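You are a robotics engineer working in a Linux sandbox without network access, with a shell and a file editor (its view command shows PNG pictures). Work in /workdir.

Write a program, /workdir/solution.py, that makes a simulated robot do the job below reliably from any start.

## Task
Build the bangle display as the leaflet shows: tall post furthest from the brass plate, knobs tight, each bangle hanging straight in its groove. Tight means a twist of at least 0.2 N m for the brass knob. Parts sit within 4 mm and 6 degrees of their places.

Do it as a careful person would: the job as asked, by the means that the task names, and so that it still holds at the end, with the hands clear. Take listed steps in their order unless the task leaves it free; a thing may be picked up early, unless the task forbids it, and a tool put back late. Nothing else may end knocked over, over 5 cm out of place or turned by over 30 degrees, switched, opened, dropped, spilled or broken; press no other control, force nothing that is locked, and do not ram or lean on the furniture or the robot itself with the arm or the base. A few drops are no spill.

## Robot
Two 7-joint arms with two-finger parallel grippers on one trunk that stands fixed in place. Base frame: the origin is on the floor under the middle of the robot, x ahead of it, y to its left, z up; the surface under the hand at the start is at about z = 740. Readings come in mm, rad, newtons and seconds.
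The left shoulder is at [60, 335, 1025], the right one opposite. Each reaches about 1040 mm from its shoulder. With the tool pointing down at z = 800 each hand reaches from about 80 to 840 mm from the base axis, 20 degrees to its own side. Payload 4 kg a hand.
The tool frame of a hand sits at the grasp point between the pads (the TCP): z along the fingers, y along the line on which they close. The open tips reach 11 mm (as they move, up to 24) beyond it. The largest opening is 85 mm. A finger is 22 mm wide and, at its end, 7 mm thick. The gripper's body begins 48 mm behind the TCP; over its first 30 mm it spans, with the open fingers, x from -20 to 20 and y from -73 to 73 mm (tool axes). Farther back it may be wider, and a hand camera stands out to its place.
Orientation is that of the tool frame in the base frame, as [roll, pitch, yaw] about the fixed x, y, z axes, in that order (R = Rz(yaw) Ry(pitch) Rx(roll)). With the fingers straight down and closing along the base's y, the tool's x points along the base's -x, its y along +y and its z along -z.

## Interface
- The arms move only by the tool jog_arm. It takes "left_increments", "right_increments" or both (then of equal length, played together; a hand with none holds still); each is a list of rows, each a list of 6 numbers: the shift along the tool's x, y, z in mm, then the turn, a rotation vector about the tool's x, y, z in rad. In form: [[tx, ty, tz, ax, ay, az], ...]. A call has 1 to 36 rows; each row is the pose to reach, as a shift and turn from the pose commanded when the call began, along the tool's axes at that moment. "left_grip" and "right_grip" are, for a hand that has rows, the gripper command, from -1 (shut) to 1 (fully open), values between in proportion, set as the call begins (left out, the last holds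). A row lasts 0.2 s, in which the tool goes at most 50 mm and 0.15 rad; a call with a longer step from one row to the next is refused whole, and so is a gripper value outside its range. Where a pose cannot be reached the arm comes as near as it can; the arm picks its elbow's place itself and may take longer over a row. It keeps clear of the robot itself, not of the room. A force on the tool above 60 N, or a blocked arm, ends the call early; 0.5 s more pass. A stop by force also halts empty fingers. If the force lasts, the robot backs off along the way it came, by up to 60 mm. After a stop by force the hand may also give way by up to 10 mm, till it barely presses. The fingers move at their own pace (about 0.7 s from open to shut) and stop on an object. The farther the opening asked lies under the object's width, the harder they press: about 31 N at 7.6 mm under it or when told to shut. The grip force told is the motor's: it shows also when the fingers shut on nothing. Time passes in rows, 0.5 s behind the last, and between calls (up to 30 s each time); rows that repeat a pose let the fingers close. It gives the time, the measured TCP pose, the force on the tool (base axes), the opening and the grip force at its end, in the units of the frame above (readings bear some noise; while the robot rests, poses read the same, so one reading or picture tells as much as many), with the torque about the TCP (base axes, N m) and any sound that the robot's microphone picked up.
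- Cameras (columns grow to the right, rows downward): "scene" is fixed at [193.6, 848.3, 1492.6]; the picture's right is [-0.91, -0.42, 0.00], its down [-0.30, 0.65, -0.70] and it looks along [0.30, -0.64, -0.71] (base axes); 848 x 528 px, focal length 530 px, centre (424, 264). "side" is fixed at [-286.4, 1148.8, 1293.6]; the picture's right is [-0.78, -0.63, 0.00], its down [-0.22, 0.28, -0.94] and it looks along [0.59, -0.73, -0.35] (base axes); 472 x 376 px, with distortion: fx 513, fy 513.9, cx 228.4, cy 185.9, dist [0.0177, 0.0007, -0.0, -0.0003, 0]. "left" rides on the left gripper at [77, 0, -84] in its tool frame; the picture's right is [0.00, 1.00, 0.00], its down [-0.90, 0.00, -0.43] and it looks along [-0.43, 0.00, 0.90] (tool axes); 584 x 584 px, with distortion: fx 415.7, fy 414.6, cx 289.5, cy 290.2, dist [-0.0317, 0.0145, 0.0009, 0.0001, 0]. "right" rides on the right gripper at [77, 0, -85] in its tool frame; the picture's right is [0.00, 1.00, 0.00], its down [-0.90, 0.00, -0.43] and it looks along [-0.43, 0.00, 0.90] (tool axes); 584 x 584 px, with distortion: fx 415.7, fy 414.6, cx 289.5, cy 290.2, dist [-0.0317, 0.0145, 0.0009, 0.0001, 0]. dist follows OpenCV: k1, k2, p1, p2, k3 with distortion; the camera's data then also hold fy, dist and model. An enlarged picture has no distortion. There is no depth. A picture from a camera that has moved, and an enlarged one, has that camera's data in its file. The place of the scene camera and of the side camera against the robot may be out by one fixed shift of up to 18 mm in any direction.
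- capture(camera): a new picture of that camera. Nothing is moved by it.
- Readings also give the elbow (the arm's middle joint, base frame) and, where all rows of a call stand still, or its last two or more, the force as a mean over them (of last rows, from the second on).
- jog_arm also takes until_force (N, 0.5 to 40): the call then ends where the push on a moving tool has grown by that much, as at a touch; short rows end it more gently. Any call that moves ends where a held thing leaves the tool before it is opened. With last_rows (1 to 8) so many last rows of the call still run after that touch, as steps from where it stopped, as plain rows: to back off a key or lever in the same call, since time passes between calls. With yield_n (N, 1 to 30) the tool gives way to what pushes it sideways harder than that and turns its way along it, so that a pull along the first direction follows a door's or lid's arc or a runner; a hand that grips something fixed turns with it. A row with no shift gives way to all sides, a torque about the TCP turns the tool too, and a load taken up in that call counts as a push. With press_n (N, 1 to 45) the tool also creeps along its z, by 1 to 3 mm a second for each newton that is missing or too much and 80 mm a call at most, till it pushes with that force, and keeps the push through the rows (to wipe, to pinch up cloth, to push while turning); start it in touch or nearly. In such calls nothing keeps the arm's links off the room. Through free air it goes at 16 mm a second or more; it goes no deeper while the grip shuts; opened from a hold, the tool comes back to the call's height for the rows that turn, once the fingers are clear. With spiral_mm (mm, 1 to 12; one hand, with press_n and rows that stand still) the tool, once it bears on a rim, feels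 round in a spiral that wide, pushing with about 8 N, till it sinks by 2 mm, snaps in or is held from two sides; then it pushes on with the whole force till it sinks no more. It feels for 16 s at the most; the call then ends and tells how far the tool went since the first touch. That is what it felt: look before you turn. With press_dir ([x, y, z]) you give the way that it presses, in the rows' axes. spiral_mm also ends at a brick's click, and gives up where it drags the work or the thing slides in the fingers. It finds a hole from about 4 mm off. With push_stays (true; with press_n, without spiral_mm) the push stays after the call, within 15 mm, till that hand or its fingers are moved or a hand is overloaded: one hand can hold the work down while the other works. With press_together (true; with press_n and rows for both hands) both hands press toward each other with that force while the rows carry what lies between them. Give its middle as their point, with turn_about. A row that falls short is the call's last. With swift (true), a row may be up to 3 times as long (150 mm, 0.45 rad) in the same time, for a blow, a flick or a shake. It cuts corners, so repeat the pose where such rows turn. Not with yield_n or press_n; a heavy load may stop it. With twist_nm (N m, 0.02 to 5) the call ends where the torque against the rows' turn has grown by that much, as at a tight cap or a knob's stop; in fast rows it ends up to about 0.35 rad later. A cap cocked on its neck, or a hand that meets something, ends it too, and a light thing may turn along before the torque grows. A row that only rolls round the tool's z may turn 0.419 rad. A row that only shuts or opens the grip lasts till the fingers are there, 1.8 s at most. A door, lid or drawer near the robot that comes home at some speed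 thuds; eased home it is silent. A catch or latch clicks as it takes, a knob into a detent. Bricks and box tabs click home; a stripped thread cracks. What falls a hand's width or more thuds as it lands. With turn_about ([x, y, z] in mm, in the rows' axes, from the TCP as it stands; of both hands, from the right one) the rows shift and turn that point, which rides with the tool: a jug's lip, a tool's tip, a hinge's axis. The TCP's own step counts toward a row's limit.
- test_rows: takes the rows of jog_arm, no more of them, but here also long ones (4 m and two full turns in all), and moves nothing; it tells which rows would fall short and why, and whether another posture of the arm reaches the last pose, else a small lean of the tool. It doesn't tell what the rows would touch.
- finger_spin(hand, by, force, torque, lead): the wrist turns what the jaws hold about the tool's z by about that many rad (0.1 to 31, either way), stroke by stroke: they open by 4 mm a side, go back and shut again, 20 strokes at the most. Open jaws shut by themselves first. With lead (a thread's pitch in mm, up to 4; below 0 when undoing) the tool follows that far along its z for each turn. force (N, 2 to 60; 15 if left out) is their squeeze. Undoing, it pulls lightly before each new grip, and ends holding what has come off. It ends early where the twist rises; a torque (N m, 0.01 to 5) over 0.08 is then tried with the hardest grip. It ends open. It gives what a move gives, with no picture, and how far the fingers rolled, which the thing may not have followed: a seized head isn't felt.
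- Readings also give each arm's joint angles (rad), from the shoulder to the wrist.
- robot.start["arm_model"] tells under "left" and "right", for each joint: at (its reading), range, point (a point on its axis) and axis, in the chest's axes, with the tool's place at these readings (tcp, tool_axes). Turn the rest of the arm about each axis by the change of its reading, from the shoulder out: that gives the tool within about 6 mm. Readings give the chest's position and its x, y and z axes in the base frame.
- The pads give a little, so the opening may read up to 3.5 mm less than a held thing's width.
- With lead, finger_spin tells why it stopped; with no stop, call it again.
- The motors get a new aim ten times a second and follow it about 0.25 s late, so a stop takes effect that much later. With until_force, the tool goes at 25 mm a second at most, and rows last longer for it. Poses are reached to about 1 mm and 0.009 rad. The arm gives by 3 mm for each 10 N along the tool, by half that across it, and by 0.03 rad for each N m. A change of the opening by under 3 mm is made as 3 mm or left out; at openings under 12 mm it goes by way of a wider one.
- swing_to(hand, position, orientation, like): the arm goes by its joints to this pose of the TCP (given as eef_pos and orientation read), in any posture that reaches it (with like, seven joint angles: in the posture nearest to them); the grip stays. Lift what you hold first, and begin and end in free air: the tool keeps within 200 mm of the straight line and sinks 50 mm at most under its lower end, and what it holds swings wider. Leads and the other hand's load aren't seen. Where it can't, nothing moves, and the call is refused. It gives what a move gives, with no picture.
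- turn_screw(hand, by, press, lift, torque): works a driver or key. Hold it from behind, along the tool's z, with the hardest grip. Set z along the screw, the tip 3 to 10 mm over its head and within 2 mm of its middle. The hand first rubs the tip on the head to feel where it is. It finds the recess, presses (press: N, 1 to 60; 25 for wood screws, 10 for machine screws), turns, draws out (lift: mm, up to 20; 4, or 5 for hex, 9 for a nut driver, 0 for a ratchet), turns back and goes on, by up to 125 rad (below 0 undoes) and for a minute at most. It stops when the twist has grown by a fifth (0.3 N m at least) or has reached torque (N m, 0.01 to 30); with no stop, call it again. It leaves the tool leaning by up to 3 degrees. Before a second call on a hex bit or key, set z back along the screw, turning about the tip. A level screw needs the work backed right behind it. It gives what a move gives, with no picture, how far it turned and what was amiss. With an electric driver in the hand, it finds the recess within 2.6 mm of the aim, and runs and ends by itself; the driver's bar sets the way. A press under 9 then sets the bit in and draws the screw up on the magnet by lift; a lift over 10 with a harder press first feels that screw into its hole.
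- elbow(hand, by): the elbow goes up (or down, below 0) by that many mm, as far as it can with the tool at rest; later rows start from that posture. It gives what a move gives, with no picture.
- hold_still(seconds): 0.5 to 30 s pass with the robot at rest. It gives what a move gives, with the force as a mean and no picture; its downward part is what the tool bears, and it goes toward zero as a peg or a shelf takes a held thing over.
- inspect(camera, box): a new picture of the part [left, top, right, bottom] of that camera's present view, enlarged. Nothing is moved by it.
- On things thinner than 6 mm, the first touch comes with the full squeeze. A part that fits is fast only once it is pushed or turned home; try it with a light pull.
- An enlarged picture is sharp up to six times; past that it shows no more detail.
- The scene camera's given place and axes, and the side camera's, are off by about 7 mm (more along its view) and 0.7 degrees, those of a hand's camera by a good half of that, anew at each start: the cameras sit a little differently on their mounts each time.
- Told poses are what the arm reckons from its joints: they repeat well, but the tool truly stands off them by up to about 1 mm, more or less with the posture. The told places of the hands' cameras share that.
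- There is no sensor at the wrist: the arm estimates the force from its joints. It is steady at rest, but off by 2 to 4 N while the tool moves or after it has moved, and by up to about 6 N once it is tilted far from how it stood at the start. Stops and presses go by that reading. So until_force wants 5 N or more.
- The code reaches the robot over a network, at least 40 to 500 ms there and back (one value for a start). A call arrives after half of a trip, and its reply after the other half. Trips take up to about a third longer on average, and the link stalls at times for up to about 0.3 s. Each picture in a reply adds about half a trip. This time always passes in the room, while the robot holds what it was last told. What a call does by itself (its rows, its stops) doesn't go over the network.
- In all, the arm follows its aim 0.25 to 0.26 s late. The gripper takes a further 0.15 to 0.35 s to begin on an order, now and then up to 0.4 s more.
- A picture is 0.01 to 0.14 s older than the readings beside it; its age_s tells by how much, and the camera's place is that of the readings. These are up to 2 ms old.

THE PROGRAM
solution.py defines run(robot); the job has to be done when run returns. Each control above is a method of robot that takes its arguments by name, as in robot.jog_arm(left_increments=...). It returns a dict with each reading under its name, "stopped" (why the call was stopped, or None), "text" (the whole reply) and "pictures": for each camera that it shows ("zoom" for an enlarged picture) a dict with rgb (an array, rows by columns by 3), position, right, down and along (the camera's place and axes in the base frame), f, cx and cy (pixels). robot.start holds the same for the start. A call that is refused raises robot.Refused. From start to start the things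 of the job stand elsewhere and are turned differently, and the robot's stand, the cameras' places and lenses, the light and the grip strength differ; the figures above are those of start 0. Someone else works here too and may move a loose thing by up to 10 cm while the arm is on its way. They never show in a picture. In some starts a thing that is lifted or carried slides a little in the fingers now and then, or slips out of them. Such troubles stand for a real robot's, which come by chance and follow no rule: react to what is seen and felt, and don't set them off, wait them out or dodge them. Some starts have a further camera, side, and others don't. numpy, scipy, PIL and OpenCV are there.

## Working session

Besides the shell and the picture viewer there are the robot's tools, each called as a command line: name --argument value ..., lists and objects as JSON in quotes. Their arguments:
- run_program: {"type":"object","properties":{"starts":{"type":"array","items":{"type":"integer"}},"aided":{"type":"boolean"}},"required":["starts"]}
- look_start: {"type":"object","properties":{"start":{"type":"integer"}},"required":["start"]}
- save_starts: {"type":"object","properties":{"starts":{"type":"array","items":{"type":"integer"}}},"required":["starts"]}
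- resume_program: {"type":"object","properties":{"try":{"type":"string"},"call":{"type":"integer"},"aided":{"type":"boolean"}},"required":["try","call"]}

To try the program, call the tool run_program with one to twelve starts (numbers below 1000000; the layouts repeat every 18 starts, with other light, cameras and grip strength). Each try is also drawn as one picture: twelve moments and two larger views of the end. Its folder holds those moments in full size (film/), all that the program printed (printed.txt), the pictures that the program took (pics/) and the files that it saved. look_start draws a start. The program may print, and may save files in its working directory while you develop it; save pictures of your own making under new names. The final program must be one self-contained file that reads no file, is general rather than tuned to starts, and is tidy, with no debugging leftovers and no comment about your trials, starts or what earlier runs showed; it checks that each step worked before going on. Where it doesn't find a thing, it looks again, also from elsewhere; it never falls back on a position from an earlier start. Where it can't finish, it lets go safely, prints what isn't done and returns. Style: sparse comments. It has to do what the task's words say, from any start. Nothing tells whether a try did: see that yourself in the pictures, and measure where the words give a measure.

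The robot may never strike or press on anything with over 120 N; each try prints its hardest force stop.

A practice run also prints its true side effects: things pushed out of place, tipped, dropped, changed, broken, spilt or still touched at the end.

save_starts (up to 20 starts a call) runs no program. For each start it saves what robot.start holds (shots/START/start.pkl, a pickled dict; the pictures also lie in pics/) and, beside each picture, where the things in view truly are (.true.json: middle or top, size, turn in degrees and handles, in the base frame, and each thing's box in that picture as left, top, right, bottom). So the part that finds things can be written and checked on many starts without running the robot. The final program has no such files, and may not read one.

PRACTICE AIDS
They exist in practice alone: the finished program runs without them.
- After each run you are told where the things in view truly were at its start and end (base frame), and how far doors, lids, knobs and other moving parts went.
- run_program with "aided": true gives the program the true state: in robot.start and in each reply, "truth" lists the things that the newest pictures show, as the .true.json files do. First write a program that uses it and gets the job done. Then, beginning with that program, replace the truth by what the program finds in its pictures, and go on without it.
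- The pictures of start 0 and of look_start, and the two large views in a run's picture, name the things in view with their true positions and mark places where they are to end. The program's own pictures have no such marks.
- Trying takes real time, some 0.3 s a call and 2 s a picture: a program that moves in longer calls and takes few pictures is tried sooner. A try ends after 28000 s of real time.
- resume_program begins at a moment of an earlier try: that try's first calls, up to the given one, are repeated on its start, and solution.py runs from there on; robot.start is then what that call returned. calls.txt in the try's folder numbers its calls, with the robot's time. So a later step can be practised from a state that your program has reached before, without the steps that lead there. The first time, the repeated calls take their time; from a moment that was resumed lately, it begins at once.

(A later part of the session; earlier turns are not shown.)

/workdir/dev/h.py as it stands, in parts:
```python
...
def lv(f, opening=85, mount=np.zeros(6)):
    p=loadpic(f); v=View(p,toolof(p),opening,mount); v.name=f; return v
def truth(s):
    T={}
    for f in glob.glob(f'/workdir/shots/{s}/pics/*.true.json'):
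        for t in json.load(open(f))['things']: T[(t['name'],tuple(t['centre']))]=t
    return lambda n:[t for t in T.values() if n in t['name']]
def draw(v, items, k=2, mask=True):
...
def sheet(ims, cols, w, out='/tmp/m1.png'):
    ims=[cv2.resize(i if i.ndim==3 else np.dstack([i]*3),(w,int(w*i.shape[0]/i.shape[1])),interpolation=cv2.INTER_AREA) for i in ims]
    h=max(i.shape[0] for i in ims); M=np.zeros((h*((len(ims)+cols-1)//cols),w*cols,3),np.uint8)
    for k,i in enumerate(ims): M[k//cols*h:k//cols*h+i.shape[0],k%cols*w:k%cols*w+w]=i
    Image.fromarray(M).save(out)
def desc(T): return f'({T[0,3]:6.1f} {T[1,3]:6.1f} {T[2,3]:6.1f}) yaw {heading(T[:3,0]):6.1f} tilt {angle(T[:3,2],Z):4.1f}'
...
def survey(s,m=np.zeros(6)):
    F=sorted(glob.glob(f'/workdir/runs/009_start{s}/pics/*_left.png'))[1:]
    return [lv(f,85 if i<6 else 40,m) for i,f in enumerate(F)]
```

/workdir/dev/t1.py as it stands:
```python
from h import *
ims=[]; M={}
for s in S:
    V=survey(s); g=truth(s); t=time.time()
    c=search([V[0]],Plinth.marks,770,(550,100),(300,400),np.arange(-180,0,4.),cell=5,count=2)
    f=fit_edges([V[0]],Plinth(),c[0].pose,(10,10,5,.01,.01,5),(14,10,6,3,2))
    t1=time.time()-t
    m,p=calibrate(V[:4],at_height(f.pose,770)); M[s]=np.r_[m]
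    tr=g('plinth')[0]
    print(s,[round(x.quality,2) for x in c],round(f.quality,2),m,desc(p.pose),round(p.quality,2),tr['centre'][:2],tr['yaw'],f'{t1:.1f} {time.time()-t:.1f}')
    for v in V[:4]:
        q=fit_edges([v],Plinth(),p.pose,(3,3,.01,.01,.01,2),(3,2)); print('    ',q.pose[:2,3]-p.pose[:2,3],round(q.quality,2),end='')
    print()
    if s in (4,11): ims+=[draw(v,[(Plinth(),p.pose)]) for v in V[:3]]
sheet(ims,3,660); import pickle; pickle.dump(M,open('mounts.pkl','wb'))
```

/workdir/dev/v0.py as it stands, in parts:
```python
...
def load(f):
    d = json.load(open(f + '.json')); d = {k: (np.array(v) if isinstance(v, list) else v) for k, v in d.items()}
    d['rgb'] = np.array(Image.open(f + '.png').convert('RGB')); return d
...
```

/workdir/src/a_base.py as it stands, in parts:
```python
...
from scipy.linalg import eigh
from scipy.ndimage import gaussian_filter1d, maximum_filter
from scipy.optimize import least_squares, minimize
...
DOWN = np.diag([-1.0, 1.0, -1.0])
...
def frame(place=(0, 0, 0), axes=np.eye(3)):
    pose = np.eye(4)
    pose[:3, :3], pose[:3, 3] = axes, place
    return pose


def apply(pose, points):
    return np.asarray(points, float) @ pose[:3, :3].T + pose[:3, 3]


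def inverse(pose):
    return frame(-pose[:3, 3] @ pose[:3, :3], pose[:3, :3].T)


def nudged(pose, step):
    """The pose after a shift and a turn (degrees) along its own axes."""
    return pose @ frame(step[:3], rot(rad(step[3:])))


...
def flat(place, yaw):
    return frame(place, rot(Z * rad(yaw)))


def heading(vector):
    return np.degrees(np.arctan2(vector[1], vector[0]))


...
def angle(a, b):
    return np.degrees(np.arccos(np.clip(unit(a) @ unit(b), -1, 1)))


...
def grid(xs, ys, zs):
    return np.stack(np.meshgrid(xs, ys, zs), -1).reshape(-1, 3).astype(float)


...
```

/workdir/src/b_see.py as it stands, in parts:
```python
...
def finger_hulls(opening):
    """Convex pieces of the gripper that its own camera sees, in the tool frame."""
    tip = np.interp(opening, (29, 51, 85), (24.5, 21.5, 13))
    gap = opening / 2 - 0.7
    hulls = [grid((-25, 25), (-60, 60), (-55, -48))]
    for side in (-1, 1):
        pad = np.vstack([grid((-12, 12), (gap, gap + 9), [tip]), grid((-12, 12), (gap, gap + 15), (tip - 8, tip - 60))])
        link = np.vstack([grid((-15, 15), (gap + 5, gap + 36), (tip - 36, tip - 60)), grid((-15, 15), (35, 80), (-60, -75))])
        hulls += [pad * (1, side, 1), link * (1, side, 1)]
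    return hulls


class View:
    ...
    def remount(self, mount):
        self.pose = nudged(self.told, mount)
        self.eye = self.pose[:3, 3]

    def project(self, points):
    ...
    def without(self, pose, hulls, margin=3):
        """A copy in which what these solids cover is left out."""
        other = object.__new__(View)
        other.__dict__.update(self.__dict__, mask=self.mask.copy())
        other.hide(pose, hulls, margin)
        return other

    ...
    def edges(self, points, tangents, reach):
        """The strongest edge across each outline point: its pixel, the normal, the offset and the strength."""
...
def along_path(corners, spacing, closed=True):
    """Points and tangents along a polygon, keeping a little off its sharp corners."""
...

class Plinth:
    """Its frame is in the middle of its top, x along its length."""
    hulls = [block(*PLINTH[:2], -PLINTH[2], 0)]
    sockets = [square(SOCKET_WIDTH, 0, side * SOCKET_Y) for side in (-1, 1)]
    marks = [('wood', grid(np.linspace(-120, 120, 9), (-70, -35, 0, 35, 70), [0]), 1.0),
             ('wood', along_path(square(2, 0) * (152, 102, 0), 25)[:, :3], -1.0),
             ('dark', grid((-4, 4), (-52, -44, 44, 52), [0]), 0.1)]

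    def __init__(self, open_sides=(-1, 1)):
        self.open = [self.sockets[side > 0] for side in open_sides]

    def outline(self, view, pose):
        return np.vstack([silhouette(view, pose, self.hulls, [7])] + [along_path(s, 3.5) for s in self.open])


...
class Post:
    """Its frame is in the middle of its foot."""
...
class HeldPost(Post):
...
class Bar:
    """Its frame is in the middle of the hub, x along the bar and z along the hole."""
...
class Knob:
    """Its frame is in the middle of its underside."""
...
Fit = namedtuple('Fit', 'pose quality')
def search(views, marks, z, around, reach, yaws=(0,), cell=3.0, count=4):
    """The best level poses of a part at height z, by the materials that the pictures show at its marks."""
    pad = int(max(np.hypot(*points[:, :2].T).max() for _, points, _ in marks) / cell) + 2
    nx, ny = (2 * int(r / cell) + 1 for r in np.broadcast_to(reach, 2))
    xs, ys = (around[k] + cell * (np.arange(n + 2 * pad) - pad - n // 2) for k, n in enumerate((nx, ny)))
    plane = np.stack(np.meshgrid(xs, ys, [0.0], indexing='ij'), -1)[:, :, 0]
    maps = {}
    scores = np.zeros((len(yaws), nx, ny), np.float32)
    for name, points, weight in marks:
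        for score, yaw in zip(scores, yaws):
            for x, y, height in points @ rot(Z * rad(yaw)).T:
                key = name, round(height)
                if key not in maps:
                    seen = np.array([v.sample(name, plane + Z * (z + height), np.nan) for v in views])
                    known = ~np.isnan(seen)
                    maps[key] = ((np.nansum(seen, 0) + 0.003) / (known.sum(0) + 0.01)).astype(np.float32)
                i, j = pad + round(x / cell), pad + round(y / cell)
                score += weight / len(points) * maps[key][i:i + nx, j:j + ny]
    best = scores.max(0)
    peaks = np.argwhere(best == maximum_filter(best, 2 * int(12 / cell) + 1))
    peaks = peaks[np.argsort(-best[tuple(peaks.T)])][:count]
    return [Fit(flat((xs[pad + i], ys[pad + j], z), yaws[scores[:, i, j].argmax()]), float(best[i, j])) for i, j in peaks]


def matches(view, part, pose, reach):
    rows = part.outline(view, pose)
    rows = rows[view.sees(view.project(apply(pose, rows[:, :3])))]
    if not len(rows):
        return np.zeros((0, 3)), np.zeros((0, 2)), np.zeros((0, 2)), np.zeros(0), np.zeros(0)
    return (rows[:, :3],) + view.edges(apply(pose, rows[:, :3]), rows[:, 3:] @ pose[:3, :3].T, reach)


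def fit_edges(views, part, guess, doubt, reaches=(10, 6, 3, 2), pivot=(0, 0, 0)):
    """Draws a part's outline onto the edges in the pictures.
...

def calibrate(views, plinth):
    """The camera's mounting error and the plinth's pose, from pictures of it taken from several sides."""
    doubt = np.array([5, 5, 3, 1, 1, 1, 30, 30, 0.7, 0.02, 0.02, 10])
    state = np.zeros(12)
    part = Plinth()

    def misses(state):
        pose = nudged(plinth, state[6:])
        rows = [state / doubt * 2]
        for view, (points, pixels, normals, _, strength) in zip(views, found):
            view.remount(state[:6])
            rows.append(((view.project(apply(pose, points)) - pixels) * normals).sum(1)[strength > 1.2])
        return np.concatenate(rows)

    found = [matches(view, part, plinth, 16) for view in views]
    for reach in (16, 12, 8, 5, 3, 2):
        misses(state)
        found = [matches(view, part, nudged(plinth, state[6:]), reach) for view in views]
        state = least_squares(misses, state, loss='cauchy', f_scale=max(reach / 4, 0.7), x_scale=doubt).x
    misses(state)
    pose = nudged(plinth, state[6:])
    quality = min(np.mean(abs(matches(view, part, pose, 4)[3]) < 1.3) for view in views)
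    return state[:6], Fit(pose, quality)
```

View /tmp/m1.png

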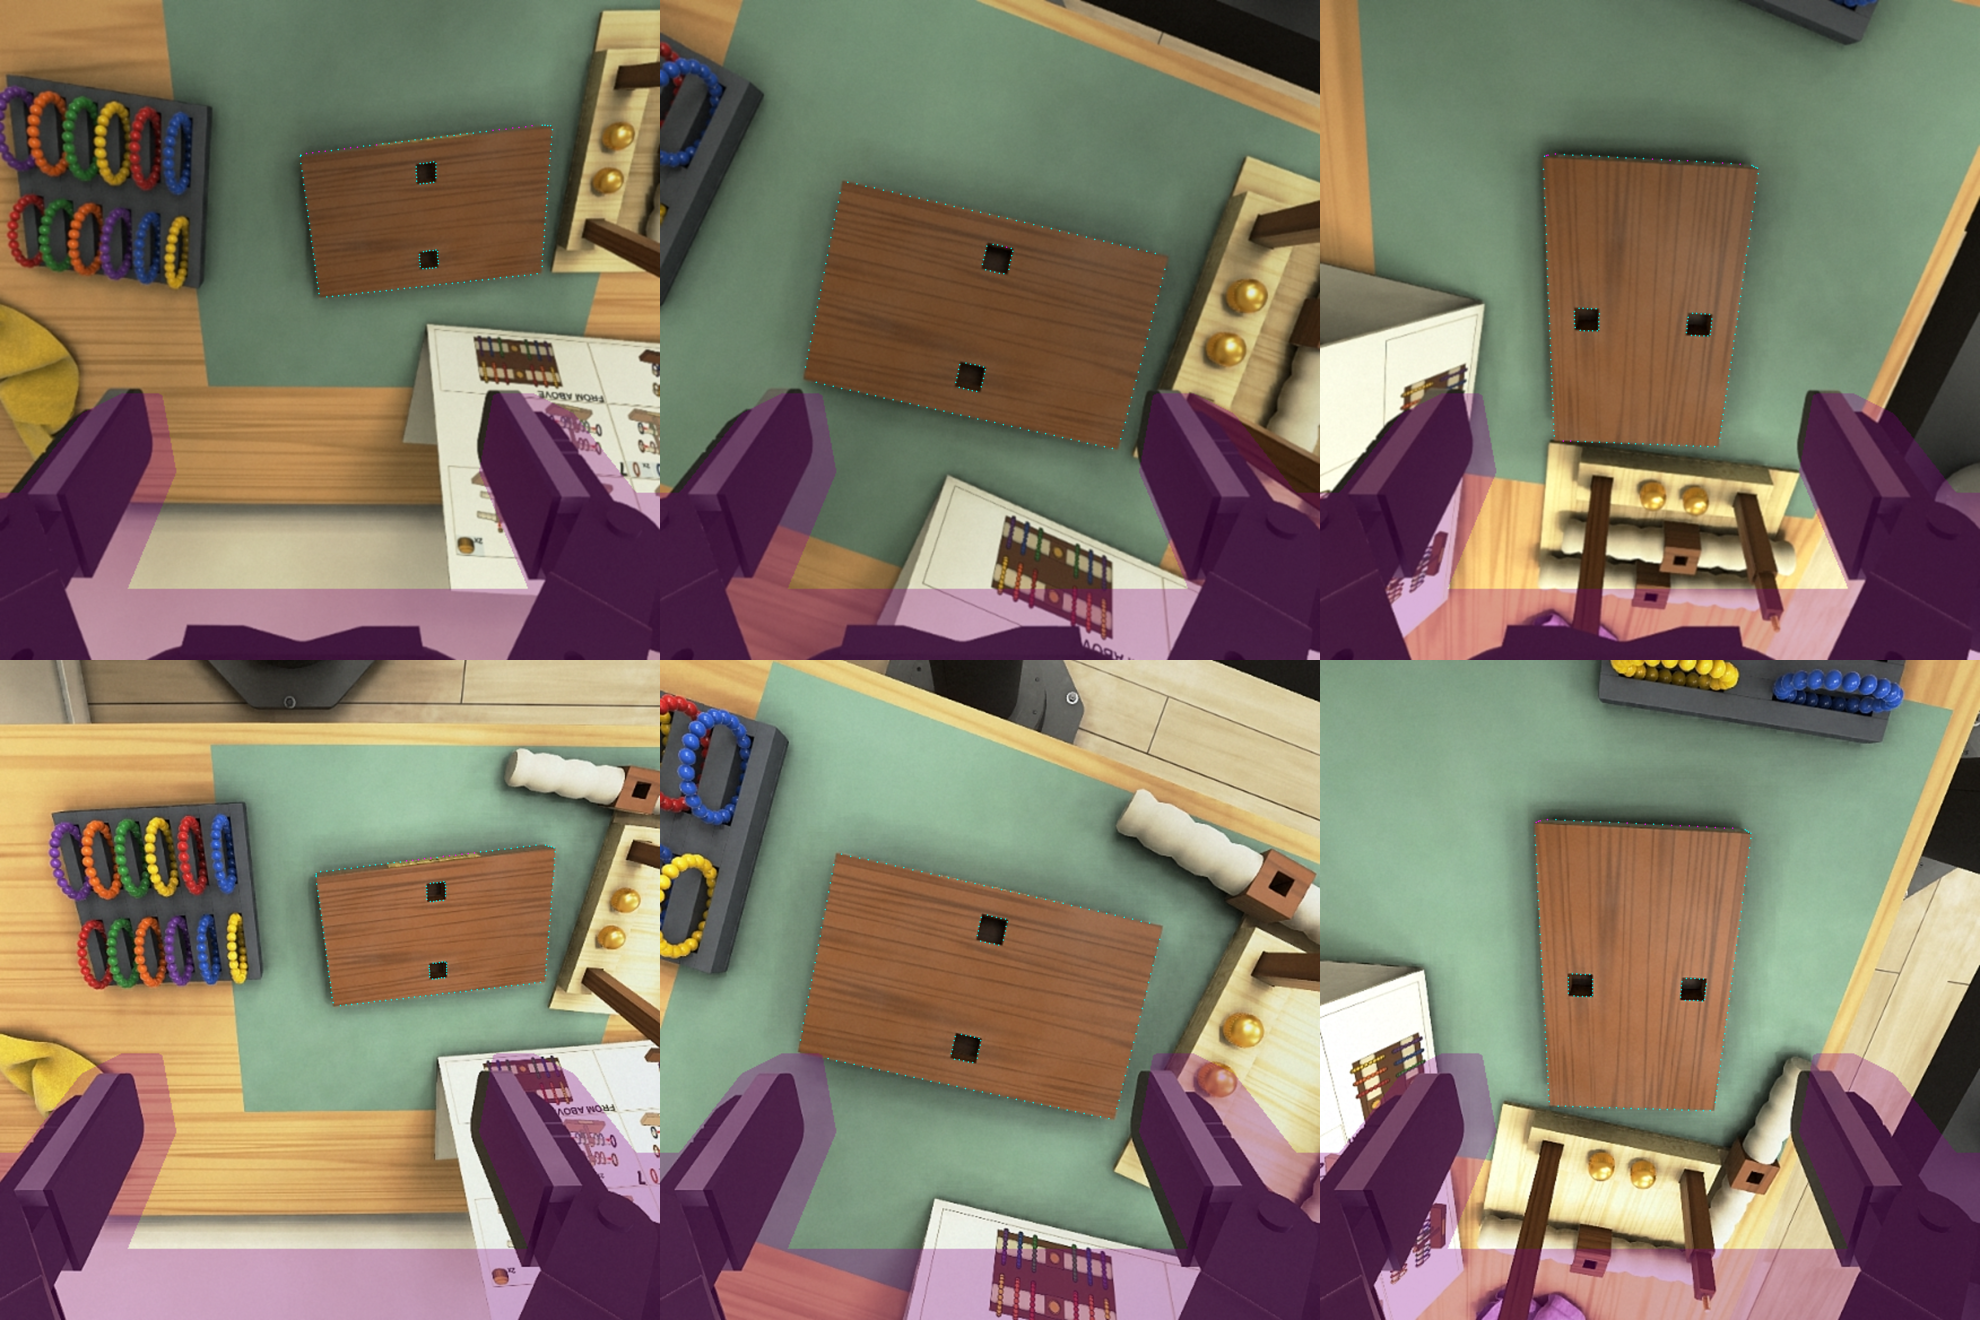

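```bash
cd /workdir/dev; cat > t2.py <<'E'
from h import *
import pickle; M=pickle.load(open('mounts.pkl','rb'))
class Pads:
    def __init__(s,g=42.5,zt=11,xb=-11,xf=11): s.p=g,zt,xb,xf
    def outline(s,view,pose):
        g,zt,xb,xf=s.p; rows=[]
        for k in (-1,1):
            for a,b in (((xb+4,zt),(xf-4,zt)),((xb,zt-5),(xb,zt-33)),((xf,zt-5),(xf,zt-33))):
                rows.append(along_path([(a[0],k*g,a[1]),(b[0],k*g,b[1])],1.5,False))
        return np.vstack(rows)
ims=[]
for s in S:
    V=survey(s,M[s])[:4]
    for v in V: v.mask[:]=1
    x=np.array([42.5,11,-11,11,0,0,0.])
    for reach in (10,6,3,2):
        P=lambda x:Pads(*x[:4]).outline(None,None)
        x[:4]=42.5,11,-11,11
        T=lambda v,x:v.tool@frame(x[4:7])
        E=[v.edges(apply(T(v,x),P(x)[:,:3]),P(x)[:,3:]@v.tool[:3,:3].T,reach) for v in V]
        def res(y):
            x[4:7]=y
            return np.concatenate([((v.project(apply(T(v,x),P(x)[:,:3]))-e[0])*e[1]).sum(1) for v,e in zip(V,E)])
        o=least_squares(res,x[4:7].copy(),loss='cauchy',f_scale=1); x[4:7]=o.x
    r=res(o.x).reshape(4,2,-1); n=r.shape[2]
    print(s,x[4:7],np.median(abs(r)),np.median(r[:,:,:9],(0,2)),np.median(r[:,:,9:27],(0,2)),np.median(r[:,:,27:],(0,2)),M[s][2])
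    if s in (1,3): ims.append(draw(V[1],[(Pads(),T(V[1],x))],3)[1000:1600])
sheet(ims,1,1752)
E
python3 t2.py
```

```text
1 [ 3.49 -1.   -0.98] 0.7007125271218961 [0.3 0.3] [ 2.44 -0.63] [-0.19  1.77] -10.088629609573038
3 [ 3.27 -0.4  -0.44] 0.4297500885367277 [-0.12 -0.06] [ 2.44 -2.46] [-0.34  0.26] 6.76879706079955
4 [ 0.46  0.   -0.68] 0.18143374709320115 [-0.07 -0.11] [-0.07  0.03] [-3.16  3.15] -0.8359726561939257
5 [ 3.19 -0.4  -0.4 ] 0.5159054985038931 [-0.23 -0.15] [ 2.42 -2.48] [-0.45  0.18] 3.758136577159547
6 [ 3.43 -0.34  0.66] 0.39982326034338733 [-0.02  0.09] [ 2.45 -2.45] [-0.3   0.33] 5.519473040219139
7 [ 1.89 -0.21 -0.86] 0.31206715150885556 [-0.2  -0.18] [-0.31  0.06] [0.31 3.37] 0.7089795065724749
8 [ 3.13 -0.53 -0.8 ] 0.8686986536813193 [0.41 0.54] [ 2.46 -2.03] [-0.12  0.83] -5.037447732606275
11 [ 0.58 -0.17 -0.28] 0.1921329508412517 [0.06 0.08] [-0.16  0.27] [ 0.16 -0.19] 0.0678003233715621
13 [ 2.48 -0.94 -0.15] 0.510138846906852 [-0.3  -0.15] [ 2.43 -2.47] [-0.45  0.2 ] 1.8809578779584741
14 [ 1.53 -1.48 -1.93] 0.7404293669107131 [-0.01 -0.03] [ 0.32 -0.74] [-2.66  2.54] -0.49982393711782097
```

View /tmp/m1.png

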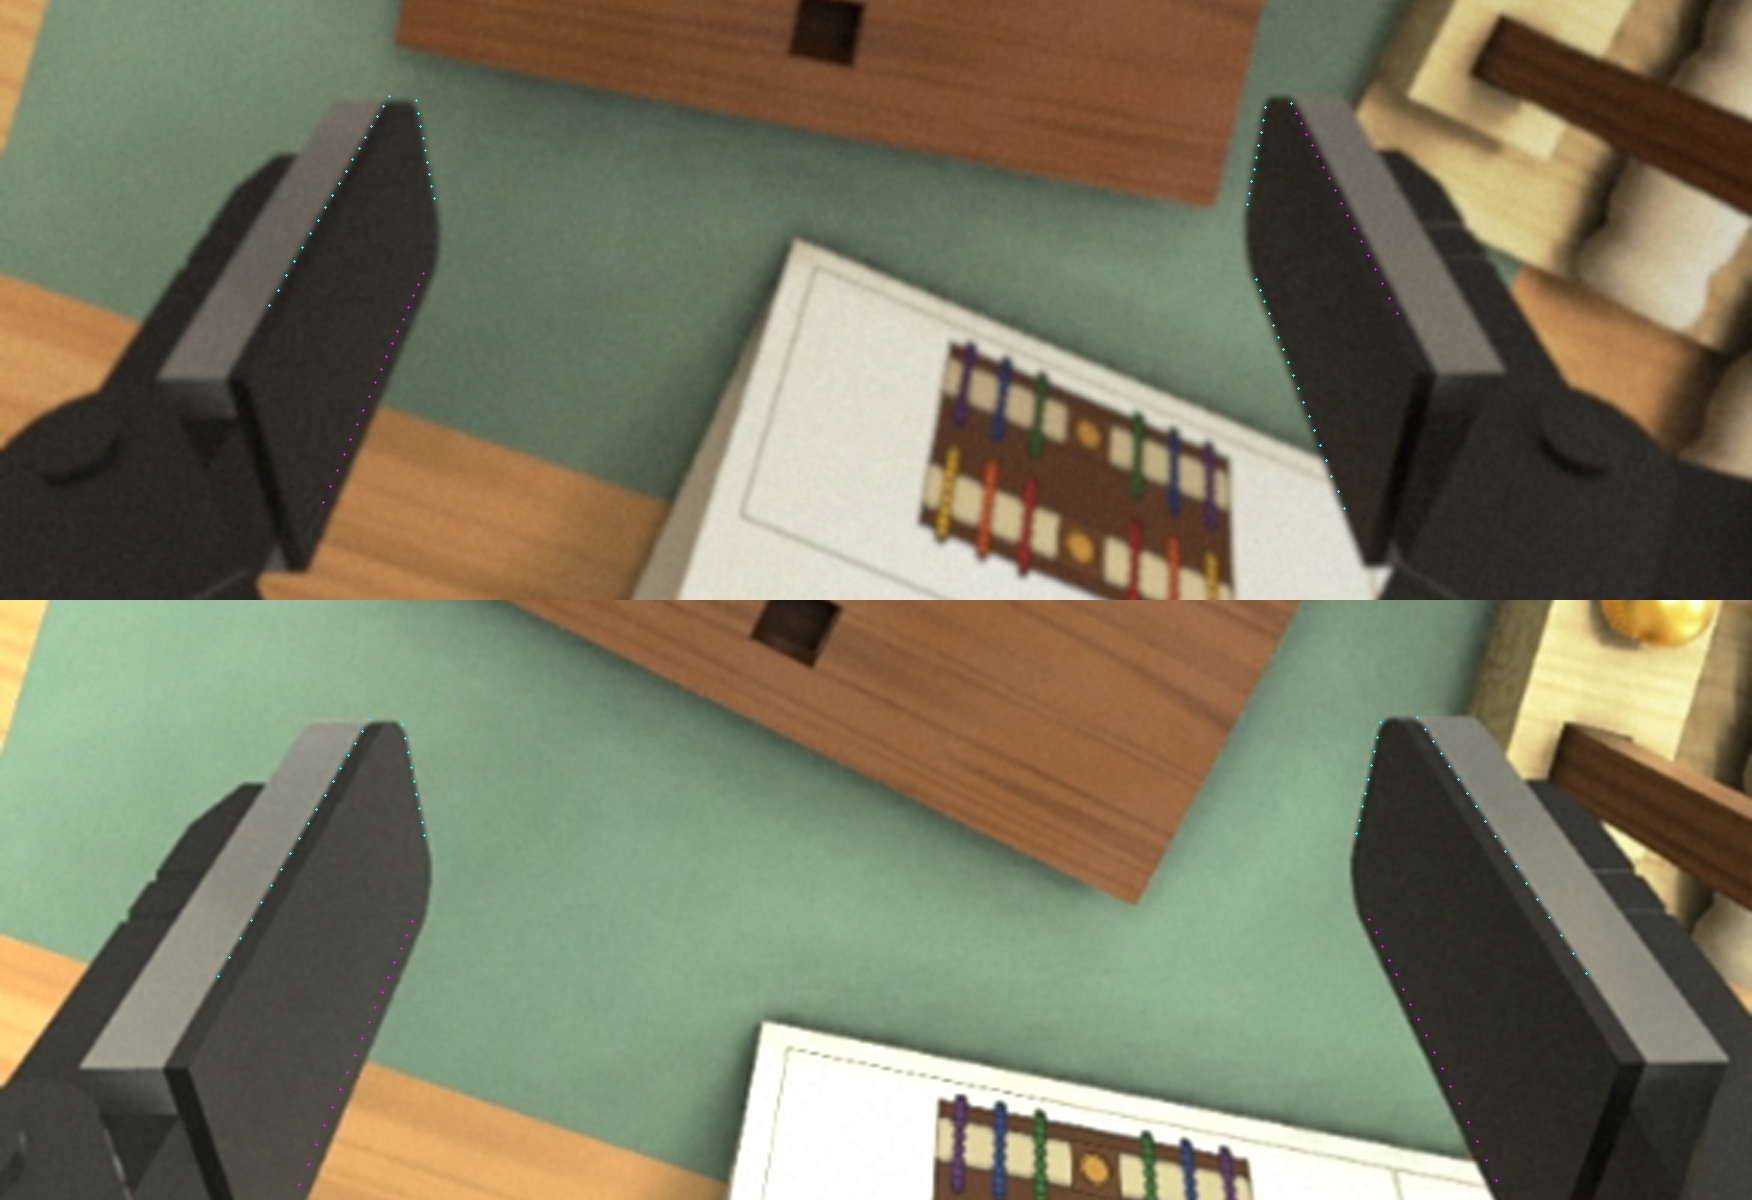

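```bash
cd /workdir/src; python3 - <<'E'
s=open('b_see.py').read()
a=s.index('def calibrate')
s=s[:a]+'''def calibrate(views, plinth):
    """The camera's mounting error and the plinth's pose, from views of it and of the wide open pads."""
    doubt = np.array([5, 5, 6, 1, 1, 1, 30, 30, 4, 0.02, 0.02, 10])
    state = np.zeros(12)
    part, pads = Plinth(), Pads()
    unmasked = [view.without(view.tool, []) for view in views]
    for view in unmasked:
        view.mask[:] = 1

    def sightings(state):
        for view in views + unmasked:
            view.remount(state[:6])
        return [(view, part, nudged(plinth, state[6:])) for view in views] + [(view, pads, view.tool) for view in unmasked]

    def misses(state):
        rows = [((view.project(apply(pose, points)) - pixels) * normals).sum(1)[strength > 1.2]
                for (view, _, pose), (points, pixels, normals, _, strength) in zip(sightings(state), found)]
        return np.concatenate(rows + [2 * state / doubt])

    for turn, reach in enumerate((16, 12, 8, 5, 8, 4, 2)):
        found = [matches(*seen, reach) for seen in sightings(state)[:None if turn > 3 else len(views)]]
        state = least_squares(misses, state, loss='cauchy', f_scale=max(reach / 4, 0.7), x_scale=doubt).x
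    quality = min(np.mean(abs(matches(*seen, 4)[3]) < 1.3) for seen in sightings(state)[:len(views)])
    return state[:6], Fit(nudged(plinth, state[6:]), quality)


'''
s=s.replace('''class Plinth:''','''class Pads:
    """The free edges of the wide open pads, in the tool frame."""

    def outline(self, view, pose):
        return np.vstack([along_path(np.array(edge) * (1, side, 1), 2, closed=False) for side in (-1, 1)
                          for edge in ([(-7, 42.5, 11), (7, 42.5, 11)], [(-10.6, 42.5, 6), (-10.6, 42.5, -22)])])


class Plinth:''')
s=s.replace("hulls = [grid((-25, 25), (-60, 60), (-55, -48))]","hulls = [grid((-20, 20), (-40, 40), (-62, -56))]")
s=s.replace("grid((-15, 15), (gap + 5, gap + 36), (tip - 36, tip - 60)), grid((-15, 15), (35, 80), (-60, -75))","grid((-14, 14), (gap + 3, gap + 32), (tip - 38, tip - 60)), grid((-14, 14), (35, 76), (-62, -75))")
open('b_see.py','w').write(s)
E
cd ../dev; python3 t1.py | grep -v '^   '; cat > t3.py <<'E'
from h import *
import pickle,sys; M=pickle.load(open('mounts.pkl','rb'))
ims=[]
for s in S:
    V=survey(s,M[s]); g=truth(s); t=time.time(); out=f'{s}'; it={5:[],6:[],7:[]}
    for n,L,iv in (('short',110,7),('tall',200,6)):
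        P=Post(L); tr=g(n)[0]
        c=search([V[2],V[5]],P.marks,750.7,(500,400),(300,250),count=3)
        c1=search([V[5]],P.marks,750.7,(500,400),(300,250),count=2)
        fs=[fit_edges([V[2],V[5]],P,nudged(c[0].pose,[0,0,0,0,0,y]),(5,5,1,.2,.2,20),(6,4,3,2)) for y in (0,30,60)]
        f=max(fs,key=lambda f:f.quality)
        f2=fit_edges([V[iv]],P,f.pose,(3,3,1,.2,.2,5),(6,4,3,2))
        print(s,n,[round(x.quality,2) for x in c],c[0].pose[:2,3]-tr['centre'][:2],[round(x.quality,2) for x in c1],c1[0].pose[:2,3]-tr['centre'][:2],[round(x.quality,2) for x in fs],f.pose[:2,3]-tr['centre'][:2],round((heading(f.pose[:3,0])-tr['yaw']+45)%90-45,1),'|',round(f2.quality,2),f2.pose[:3,3]-[*tr['centre'][:2],750],round((heading(f2.pose[:3,0])-tr['yaw']+45)%90-45,1),f'{time.time()-t:.1f}')
        it[5].append((P,f.pose)); it[iv].append((P,f2.pose))
    c=search([V[5]],Bar.marks,764.7,(500,450),(300,250),np.arange(0,180,5.),count=4)
    print('   bars',[round(x.quality,2) for x in c],end=' ')
    for x in c[:2]:
        f=fit_edges([V[5]],Bar(),x.pose,(5,5,4,6,2,4),(6,4,3,2)); tr=min(g('bar'),key=lambda t:np.linalg.norm(t['centre']-f.pose[:3,3]))
        print(round(f.quality,2),f.pose[:3,3]-tr['centre'],round((heading(f.pose[:3,0])-tr['yaw']+90)%180-90,1),round(angle(f.pose[:3,2],Z),1),tr['tilt'],end=' ; '); it[5].append((Bar(),f.pose))
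    c=search([V[5]],Knob.marks,770.7,(500,400),(300,250),count=4,cell=2)
    mid=(np.array(g('short')[0]['centre'])+g('tall')[0]['centre'])/2
    print('\n   knobs',[round(x.quality,2) for x in c],end=' ')
    for x in c[:2]:
        f=fit_edges([V[7]],Knob(),x.pose,(4,4,1,.1,.1,.01),(6,4,3,2)); it[7].append((Knob(),f.pose))
        print(round(f.quality,2),round(np.linalg.norm((f.pose[:3,3]-mid)[:2]),1),round(f.pose[2,3],1),end=' ; ')
    print(f'{time.time()-t:.1f}')
    if s in (5,11): ims+=[draw(V[i],it[i],3)[:1300] for i in (5,6,7)]
sheet(ims,3,660)
E
python3 t3.py
```

```text
1 [1.09, 0.61] 1.0 [ 2.36 -1.99 -8.71 -0.07  0.27  0.12] ( 579.0  141.5  770.1) yaw  -81.7 tilt  0.0 0.9 [579.0, 142.0] -82.0 0.1 0.4
3 [1.09, 1.09] 0.98 [-2.32 -0.19  7.48  0.35  0.21  0.17] ( 569.8  133.9  770.9) yaw  -96.9 tilt  0.0 0.97 [569.0, 134.0] -97.0 0.1 0.4
4 [1.09, 0.62] 0.8 [ 2.87  5.31 -0.23 -0.11  0.14 -0.28] ( 470.1  173.6  770.5) yaw  -82.9 tilt  0.0 0.89 [470.0, 173.0] -83.0 0.1 0.4
5 [1.09, 0.62] 0.9 [-0.93  0.26  4.37  0.18 -0.   -0.67] ( 477.5  147.5  770.4) yaw -100.6 tilt  0.0 0.93 [477.0, 149.0] -101.0 0.1 0.4
6 [1.07, 0.61] 0.88 [ 0.96 -1.94  5.22 -0.58  0.13  0.1 ] ( 618.1  161.2  770.1) yaw -105.9 tilt  0.0 0.87 [620.0, 161.0] -106.0 0.1 0.5
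7 [1.09, 0.61] 0.79 [-0.44  1.92  2.01  0.34  0.03  0.17] ( 491.5  144.3  770.7) yaw -106.9 tilt  0.0 0.92 [491.0, 145.0] -107.0 0.1 0.4
8 [1.09, 0.61] 0.88 [ 3.26  2.22 -4.    0.12  0.14  0.23] ( 590.3  101.8  770.8) yaw  -95.3 tilt  0.0 0.93 [591.0, 103.0] -95.0 0.1 0.4
11 [1.09, 0.61] 0.89 [4.51 0.19 0.4  0.04 0.44 0.28] ( 524.9  197.5  771.0) yaw  -82.8 tilt  0.0 0.91 [525.0, 197.0] -83.0 0.1 0.4
13 [1.09, 0.61] 0.76 [-2.16  0.4   1.98 -0.2   0.24  0.3 ] ( 468.4  144.7  770.6) yaw  -59.7 tilt  0.0 0.87 [469.0, 145.0] -60.0 0.1 0.4
14 [1.08, 0.61] 0.85 [-1.22  2.41  1.43  0.   -0.07 -0.19] ( 499.4  174.8  770.4) yaw  -66.2 tilt  0.0 0.91 [500.0, 175.0] -66.0 0.1 0.4
1 short [1.05, 0.9, 0.71] [ 1. -3.] [1.13, 1.07] [ 1. -3.] [0.76, 0.56, 0.57] [-1.04 -0.25] 6.7 | 0.89 [-0.54  0.23 -0.7 ] 2.0 0.3
1 tall [1.02, 0.86, 0.61] [-1. -1.] [0.93, 0.78] [-1. -4.] [0.48, 0.52, 0.6] [-0.55 -0.98] 2.5 | 0.74 [ 0.17 -0.62 -0.4 ] 0.0 0.5
   bars [2.13, 2.12, 1.45, 1.38] 0.65 [-0.64  1.54 -2.74] 0.4 1.3 0 ; 0.9 [-0.7  -0.44 -0.2 ] -0.2 0.5 0 ; 
   knobs [0.84, 0.8, 0.46, 0.31] 0.43 21.3 770.9 ; 0.53 21.6 770.6 ; 0.7
3 short [1.14, 0.8, 0.78] [ 4. -2.] [1.18, 1.13] [ 4. -2.] [0.77, 0.66, 0.76] [ 2.05 -0.34] 2.3 | 0.91 [ 1.6  -0.18  0.21] -1.0 0.2
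3 tall [1.01, 0.86, 0.65] [1. 1.] [0.76, 0.76] [1. 1.] [0.69, 0.91, 0.58] [1.08 0.16] -1.4 | 0.8 [ 0.76  0.34 -0.67] -0.4 0.5
   bars [2.11, 2.07, 1.45, 1.33] 0.91 [ 0.75  0.14 -0.04] 0.2 0.2 0 ; 0.87 [ 1.5   0.37 -0.33] -0.1 1.1 0 ; 
   knobs [0.75, 0.73, 0.47, 0.32] 0.74 23.1 771.1 ; 0.5 20.9 771.1 ; 0.6
4 short [1.15, 1.05, 0.83] [ 2. -2.] [1.24, 1.2] [152.  16.] [0.87, 0.7, 0.7] [0.88 0.22] 0.9 | 0.85 [ 0.37 -0.   -0.21] -0.1 0.3
4 tall [1.22, 0.68, 0.67] [-1. -2.] [1.22, 0.81] [-1. -2.] [0.92, 0.92, 0.92] [0.94 0.43] 0.0 | 0.72 [ 0.52  0.85 -0.61] -0.3 0.5
   bars [2.12, 2.1, 1.49, 1.48] 0.8 [ 0.13  1.12 -2.9 ] -0.2 1.5 0 ; 0.75 [ 0.38  0.14 -0.61] 0.3 0.7 0 ; 
   knobs [0.88, 0.87, 0.46, 0.31] 0.64 22.4 769.8 ; 0.76 21.5 769.7 ; 0.7
5 short [1.2, 1.05, 0.81] [ 6. -3.] [1.25, 1.18] [ 6. -3.] [0.89, 0.54, 0.54] [ 1.64 -2.13] -0.2 | 0.84 [ 0.95 -2.23  0.52] 3.1 0.2
5 tall [1.15, 0.7, 0.61] [ 1. -4.] [1.09, 0.82] [ 1. -4.] [0.83, 0.53, 0.83] [ 0.53 -2.26] 4.8 | 0.75 [ 0.97 -2.33  0.15] 1.7 0.5
   bars [2.13, 1.97, 1.54, 1.53] 0.73 [-0.2   1.85 -7.64] 0.4 8.4 10 ; 0.82 [ 1.15 -1.51 -1.19] 0.1 0.7 0 ; 
   knobs [0.83, 0.8, 0.37, 0.28] 0.6 22.5 770.4 ; 0.51 21.8 770.5 ; 0.7
6 short [1.13, 0.8, 0.76] [0. 0.] [1.2, 1.1] [0. 0.] [0.83, 0.83, 0.28] [-2.5   0.01] 5.3 | 0.67 [-1.56 -0.12 -0.22] -5.1 0.2
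6 tall [1.16, 0.71, 0.66] [-5. -4.] [1.16, 0.74] [-5. -4.] [0.89, 0.59, 0.59] [-1.83 -0.12] 0.3 | 0.48 [-2.24  1.25 -1.6 ] -0.9 0.4
   bars [2.1, 2.06, 1.38, 1.38] 0.72 [-1.84  1.38 -2.85] -0.3 0.4 0 ; 0.71 [-1.78  1.12 -3.58] -0.2 0.9 0 ; 
   knobs [0.96, 0.93, 0.55, 0.41] 0.46 19.3 770.6 ; 0.56 25.4 770.9 ; 0.6
7 short [1.18, 1.08, 0.7] [ 3. -4.] [1.24, 1.16] [ 3. -4.] [0.9, 0.57, 0.9] [ 1.08 -1.39] 3.1 | 0.87 [ 0.7  -1.55 -0.02] 0.4 0.2
7 tall [1.21, 0.68, 0.67] [ 0. -4.] [1.19, 0.8] [ 0. -1.] [0.81, 0.79, 0.81] [ 0.61 -1.29] 0.3 | 0.76 [ 0.87 -1.18 -0.69] -0.2 0.5
   bars [2.13, 2.05, 1.52, 1.48] 0.93 [ 0.57 -0.68 -0.33] 0.6 8.2 9 ; 0.77 [ 1.2  -0.57 -0.33] 0.0 1.0 0 ; 
   knobs [0.83, 0.83, 0.45, 0.22] 0.5 22.8 771.1 ; 0.52 22.2 771.3 ; 0.7
8 short [1.08, 0.77, 0.72] [ 2. -1.] [1.15, 1.13] [ 2. -1.] [0.8, 0.46, 0.83] [ 0.06 -1.57] 3.7 | 0.92 [-0.62 -0.96 -0.26] 0.4 0.3
8 tall [1.04, 0.83, 0.66] [-4. -1.] [0.95, 0.82] [-4. -1.] [0.55, 0.49, 0.65] [-1.11 -0.59] 2.2 | 0.85 [-0.96 -0.44 -0.97] 0.2 0.5
   bars [2.13, 2.13, 2.11, 1.41] 0.9 [-1.01 -0.68 -0.46] 0.4 0.4 0 ; 0.9 [-1.02 -0.68 -0.44] 0.4 0.4 0 ; 
   knobs [0.83, 0.79, 0.38, 0.26] 0.51 20.6 770.3 ; 0.54 23.8 771.1 ; 0.7
11 short [1.15, 0.74, 0.65] [ 2. -3.] [1.15, 1.09] [ 2. -3.] [0.74, 0.68, 0.76] [ 0.59 -0.78] 2.0 | 0.93 [ 0.15 -0.37  0.3 ] 0.3 0.3
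11 tall [1.25, 0.84, 0.7] [-1. -2.] [1.26, 0.79] [-1. -2.] [0.84, 0.87, 0.84] [-1.04  0.2 ] 1.1 | 0.8 [-0.67 -0.26  0.22] 0.1 0.5
   bars [2.13, 2.13, 2.13, 2.13] 0.84 [-0.36  0.32 -0.38] -0.0 0.3 0 ; 0.84 [-0.36  0.32 -0.39] -0.0 0.3 0 ; 
   knobs [0.88, 0.86, 0.44, 0.27] 0.74 21.4 770.3 ; 0.83 22.1 769.6 ; 0.7
13 short [0.96, 0.9, 0.78] [ 4. -3.] [1.19, 0.88] [166.   9.] [0.93, 0.61, 0.93] [ 0.66 -2.1 ] 2.1 | 0.83 [ 0.2  -2.18  0.67] 1.8 0.2
13 tall [1.13, 0.75, 0.65] [ 1. -2.] [1.06, 0.81] [ 1. -2.] [0.86, 0.85, 0.85] [-0.33 -0.74] 0.5 | 0.89 [-0.07 -0.99 -0.25] 0.8 0.5
   bars [2.07, 2.0, 1.48, 1.44] 0.88 [-0.1  -0.77 -0.44] 0.8 0.6 0 ; 0.83 [-0.1  -0.73 -0.58] 0.3 1.1 0 ; 
   knobs [0.82, 0.79, 0.43, 0.34] 0.58 21.1 770.7 ; 0.7 22.2 769.8 ; 0.7
14 short [1.22, 1.17, 0.77] [ 4. -2.] [1.27, 1.24] [ 4. -2.] [0.85, 0.48, 0.85] [ 0.03 -0.58] 5.6 | 0.92 [-0.74 -0.2  -0.33] 0.3 0.2
14 tall [1.18, 0.71, 0.69] [-2. -3.] [1.21, 0.79] [-2.  0.] [0.49, 0.66, 0.46] [-0.74  1.06] 2.2 | 0.75 [-0.53  1.21 -1.33] -0.4 0.5
   bars [2.08, 1.96, 1.59, 1.43] 0.69 [-0.01  1.06 -0.71] -0.3 0.6 0 ; 0.7 [-0.34  1.14 -1.  ] -0.2 0.6 0 ; 
   knobs [0.81, 0.79, 0.48, 0.47] 0.57 20.9 770.8 ; 0.53 23.0 771.0 ; 0.6
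```

View /tmp/m1.png

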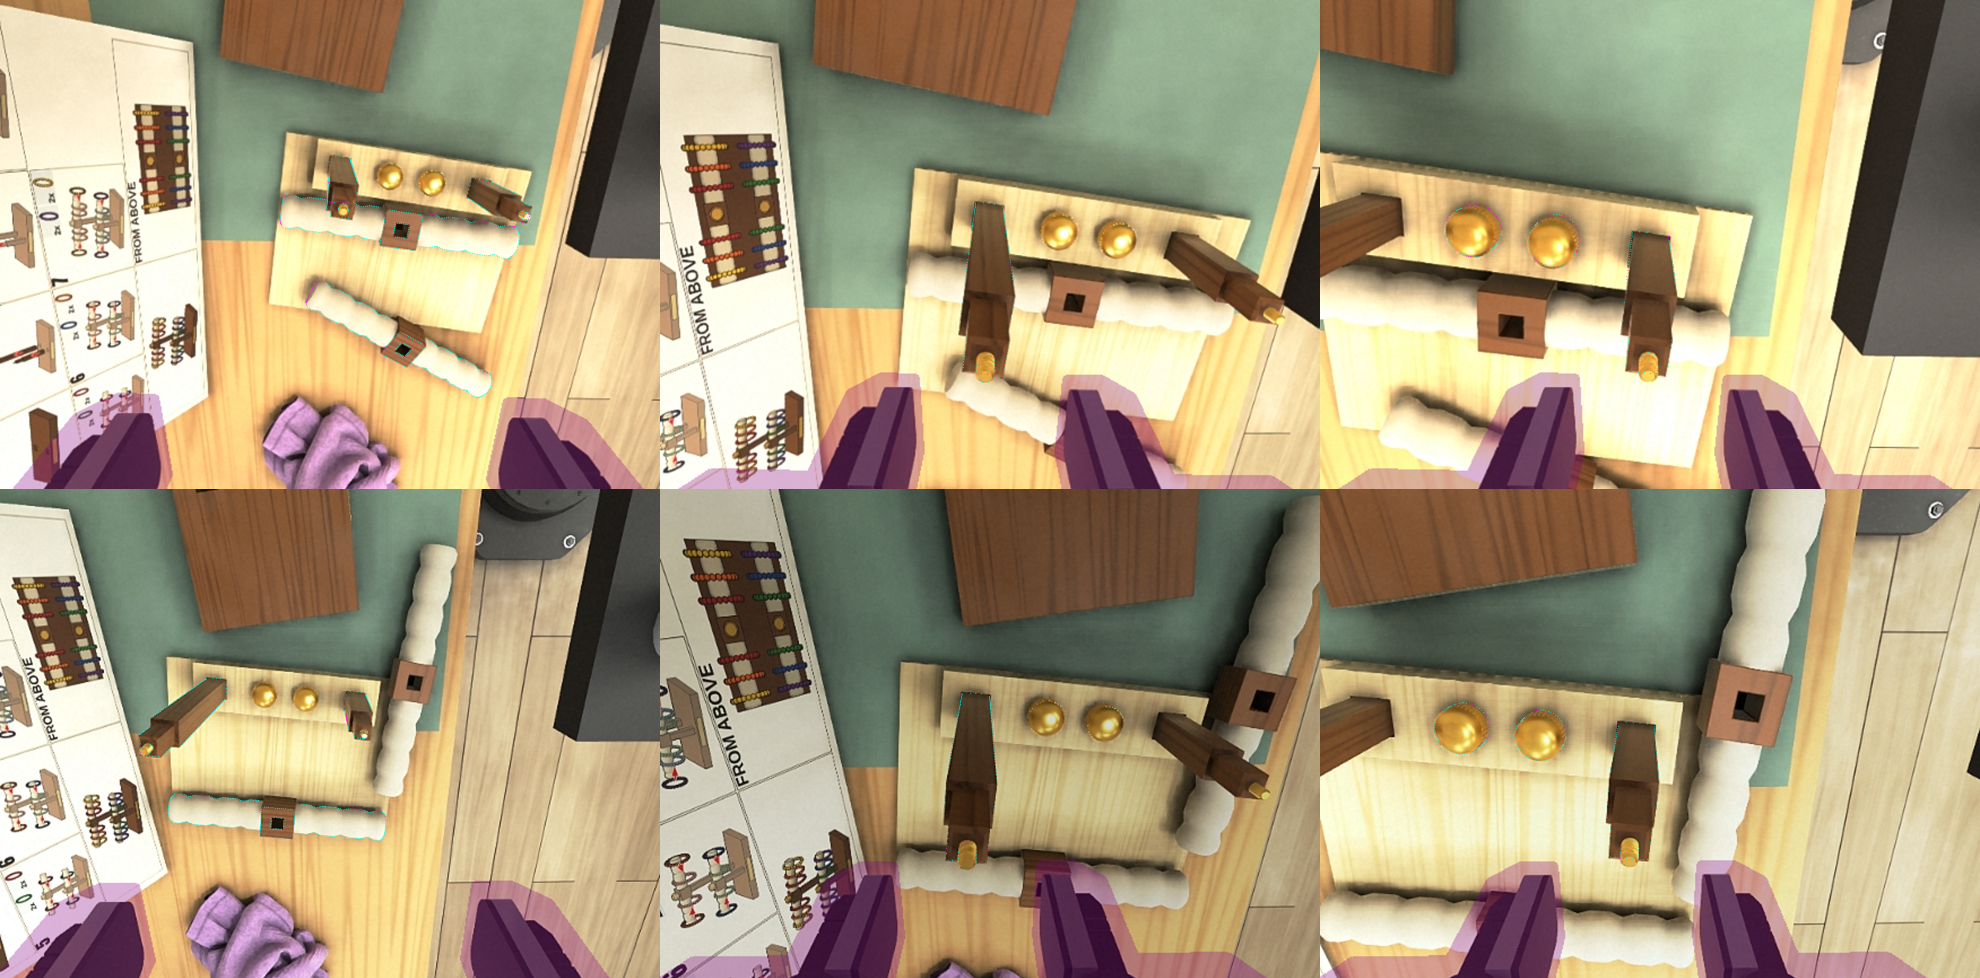

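```bash
cd /workdir/src; python3 - <<'E'
s=open('b_see.py').read()
a=s.index("    best = scores.max(0)"); b=s.index("def matches")
s=s[:a]+'''    best, found = scores.max(0), []
    gap = int(20 / cell)
    for _ in range(count):
        i, j = np.unravel_index(best.argmax(), best.shape)
        found.append(Fit(flat((xs[pad + i], ys[pad + j], z), yaws[scores[:, i, j].argmax()]), float(best[i, j])))
        best[max(i - gap, 0):i + gap + 1, max(j - gap, 0):j + gap + 1] = -9
    return found


'''+s[b:]
open('b_see.py','w').write(s)
s=open('a_base.py').read().replace("gaussian_filter1d, maximum_filter","gaussian_filter1d"); open('a_base.py','w').write(s)
E
cd ../dev; cat > t4.py <<'E'
from h import *
V=[lv(f'../runs/004_start0/pics/{i:03d}_left') for i in (7,12,17,22,27,32,37,42,47)]
m,p=calibrate(V,flat((450,183,770.5),-68)); print(m,desc(p.pose),p.quality); np.save('m0.npy',m)
ims=[]
def crop(v,it,P,half,k=4):
    u=v.project(P); im=draw(v,it,k,False); a=((u-half)*k).astype(int).clip(0,584*k-2*half*k); return im[a[1]:a[1]+2*half*k,a[0]:a[0]+2*half*k]
d='../runs/006_start0/pics/'
v=lv(d+'064_left',42,m); c=search([v],Knob.marks,770.5,(430,400),80,count=2,cell=2)
for x in c:
    f=fit_edges([v],Knob(),x.pose,(4,4,1,.1,.1,.01),(10,6,4,3,2)); print(desc(x.pose),x.quality,desc(f.pose),f.quality); ims.append(crop(v,[(Knob(),f.pose)],f.pose[:3,3]+[0,0,10],50))
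for n in ('067','070','073'):
    v=lv(d+n+'_left',26,m); g=v.tool@frame((0,0,25.5),DOWN)
    f=fit_edges([v],Knob(),g,(3,.5,3,.5,5,.01),(10,6,4,3,2)); print(n,desc(inverse(v.tool)@f.pose@frame(axes=DOWN)),f.quality); ims.append(crop(v,[(Knob(),f.pose)],f.pose[:3,3]+[0,0,10],70))
d='../runs/005_start0/pics/'
for n,L in (('014_left',110),('017_left',110),('026_left',110),('027_zoom',110),('046_left',200),('057_left',200),('058_zoom',200)):
    v=lv(d+n,14,m); g=v.tool@frame((0,0,L+25.5),DOWN); P=HeldPost(L)
    f=fit_edges([v],P,g,(3,.5,3,.5,1,1),(10,6,4,3,2) if 'left' in n else (40,20,10,6,3),pivot=(0,0,L+20)); print(n,desc(inverse(v.tool)@f.pose@frame(axes=DOWN)),f.quality); ims.append(crop(v,[(P,f.pose)],f.pose[:3,3]+[0,0,L*.8 if 'left' in n else 10],150 if 'left' in n else 250,2))
for n in ('080','083','086'):
    v=lv(d+n+'_left',40,m); g=v.tool@frame((0,0,11.5),DOWN)
    f=fit_edges([v],Bar(),g,(3,.5,3,.5,3,.5),(14,10,6,4,3,2)); print(n,desc(inverse(v.tool)@f.pose@frame(axes=DOWN)),f.quality); ims.append(draw(v,[(Bar(),f.pose)],1))
sheet(ims,5,400)
E
python3 t4.py
```

```text
[-1.53  5.16  2.03  0.07  0.03 -0.04] ( 449.5  181.5  770.3) yaw  -67.8 tilt  0.1 0.8711656441717791
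( 452.0  404.0  770.5) yaw    0.0 tilt  0.0 0.9367765784263611 ( 448.0  403.3  769.4) yaw    0.0 tilt  0.0 0.6388838753815361
( 410.0  404.0  770.5) yaw    0.0 tilt  0.0 0.8242794275283813 ( 408.2  401.8  770.8) yaw   -0.0 tilt  0.0 0.48695111349037906
067 (  -1.7    0.0   30.1) yaw   -0.0 tilt  3.1 0.9607593043042046
070 (  -1.7    0.0   30.0) yaw   -0.0 tilt  2.9 0.9999999999999996
073 (  -1.4    0.0   29.4) yaw   -0.0 tilt  0.9 0.8226396276343413
014_left (  -2.2   -0.4  137.5) yaw   -0.4 tilt  0.4 0.7001579544261171
017_left (  -2.1   -0.3  137.0) yaw   -0.2 tilt  0.4 0.7036680886863989
026_left (   0.3   -0.4  138.2) yaw    0.2 tilt  1.0 0.7159810187191293
027_zoom (  -1.6    0.1  134.9) yaw   -0.4 tilt  0.1 0.9999999999999994
046_left (  -2.7   -1.1  226.9) yaw   -0.4 tilt  0.7 0.7145399994353109
057_left (  -0.7   -0.7  228.2) yaw   -0.2 tilt  0.2 0.5402391091038409
058_zoom (   0.1   -0.4  229.5) yaw    0.1 tilt  0.4 0.8201212343866993
080 (  -0.8    0.0   14.0) yaw    0.2 tilt  0.1 0.5694784925380723
083 (  -0.7    0.0   14.0) yaw    0.2 tilt  0.2 0.5569636673408778
086 (  -0.8    0.1   13.9) yaw    0.1 tilt  0.2 0.548468891266368
```

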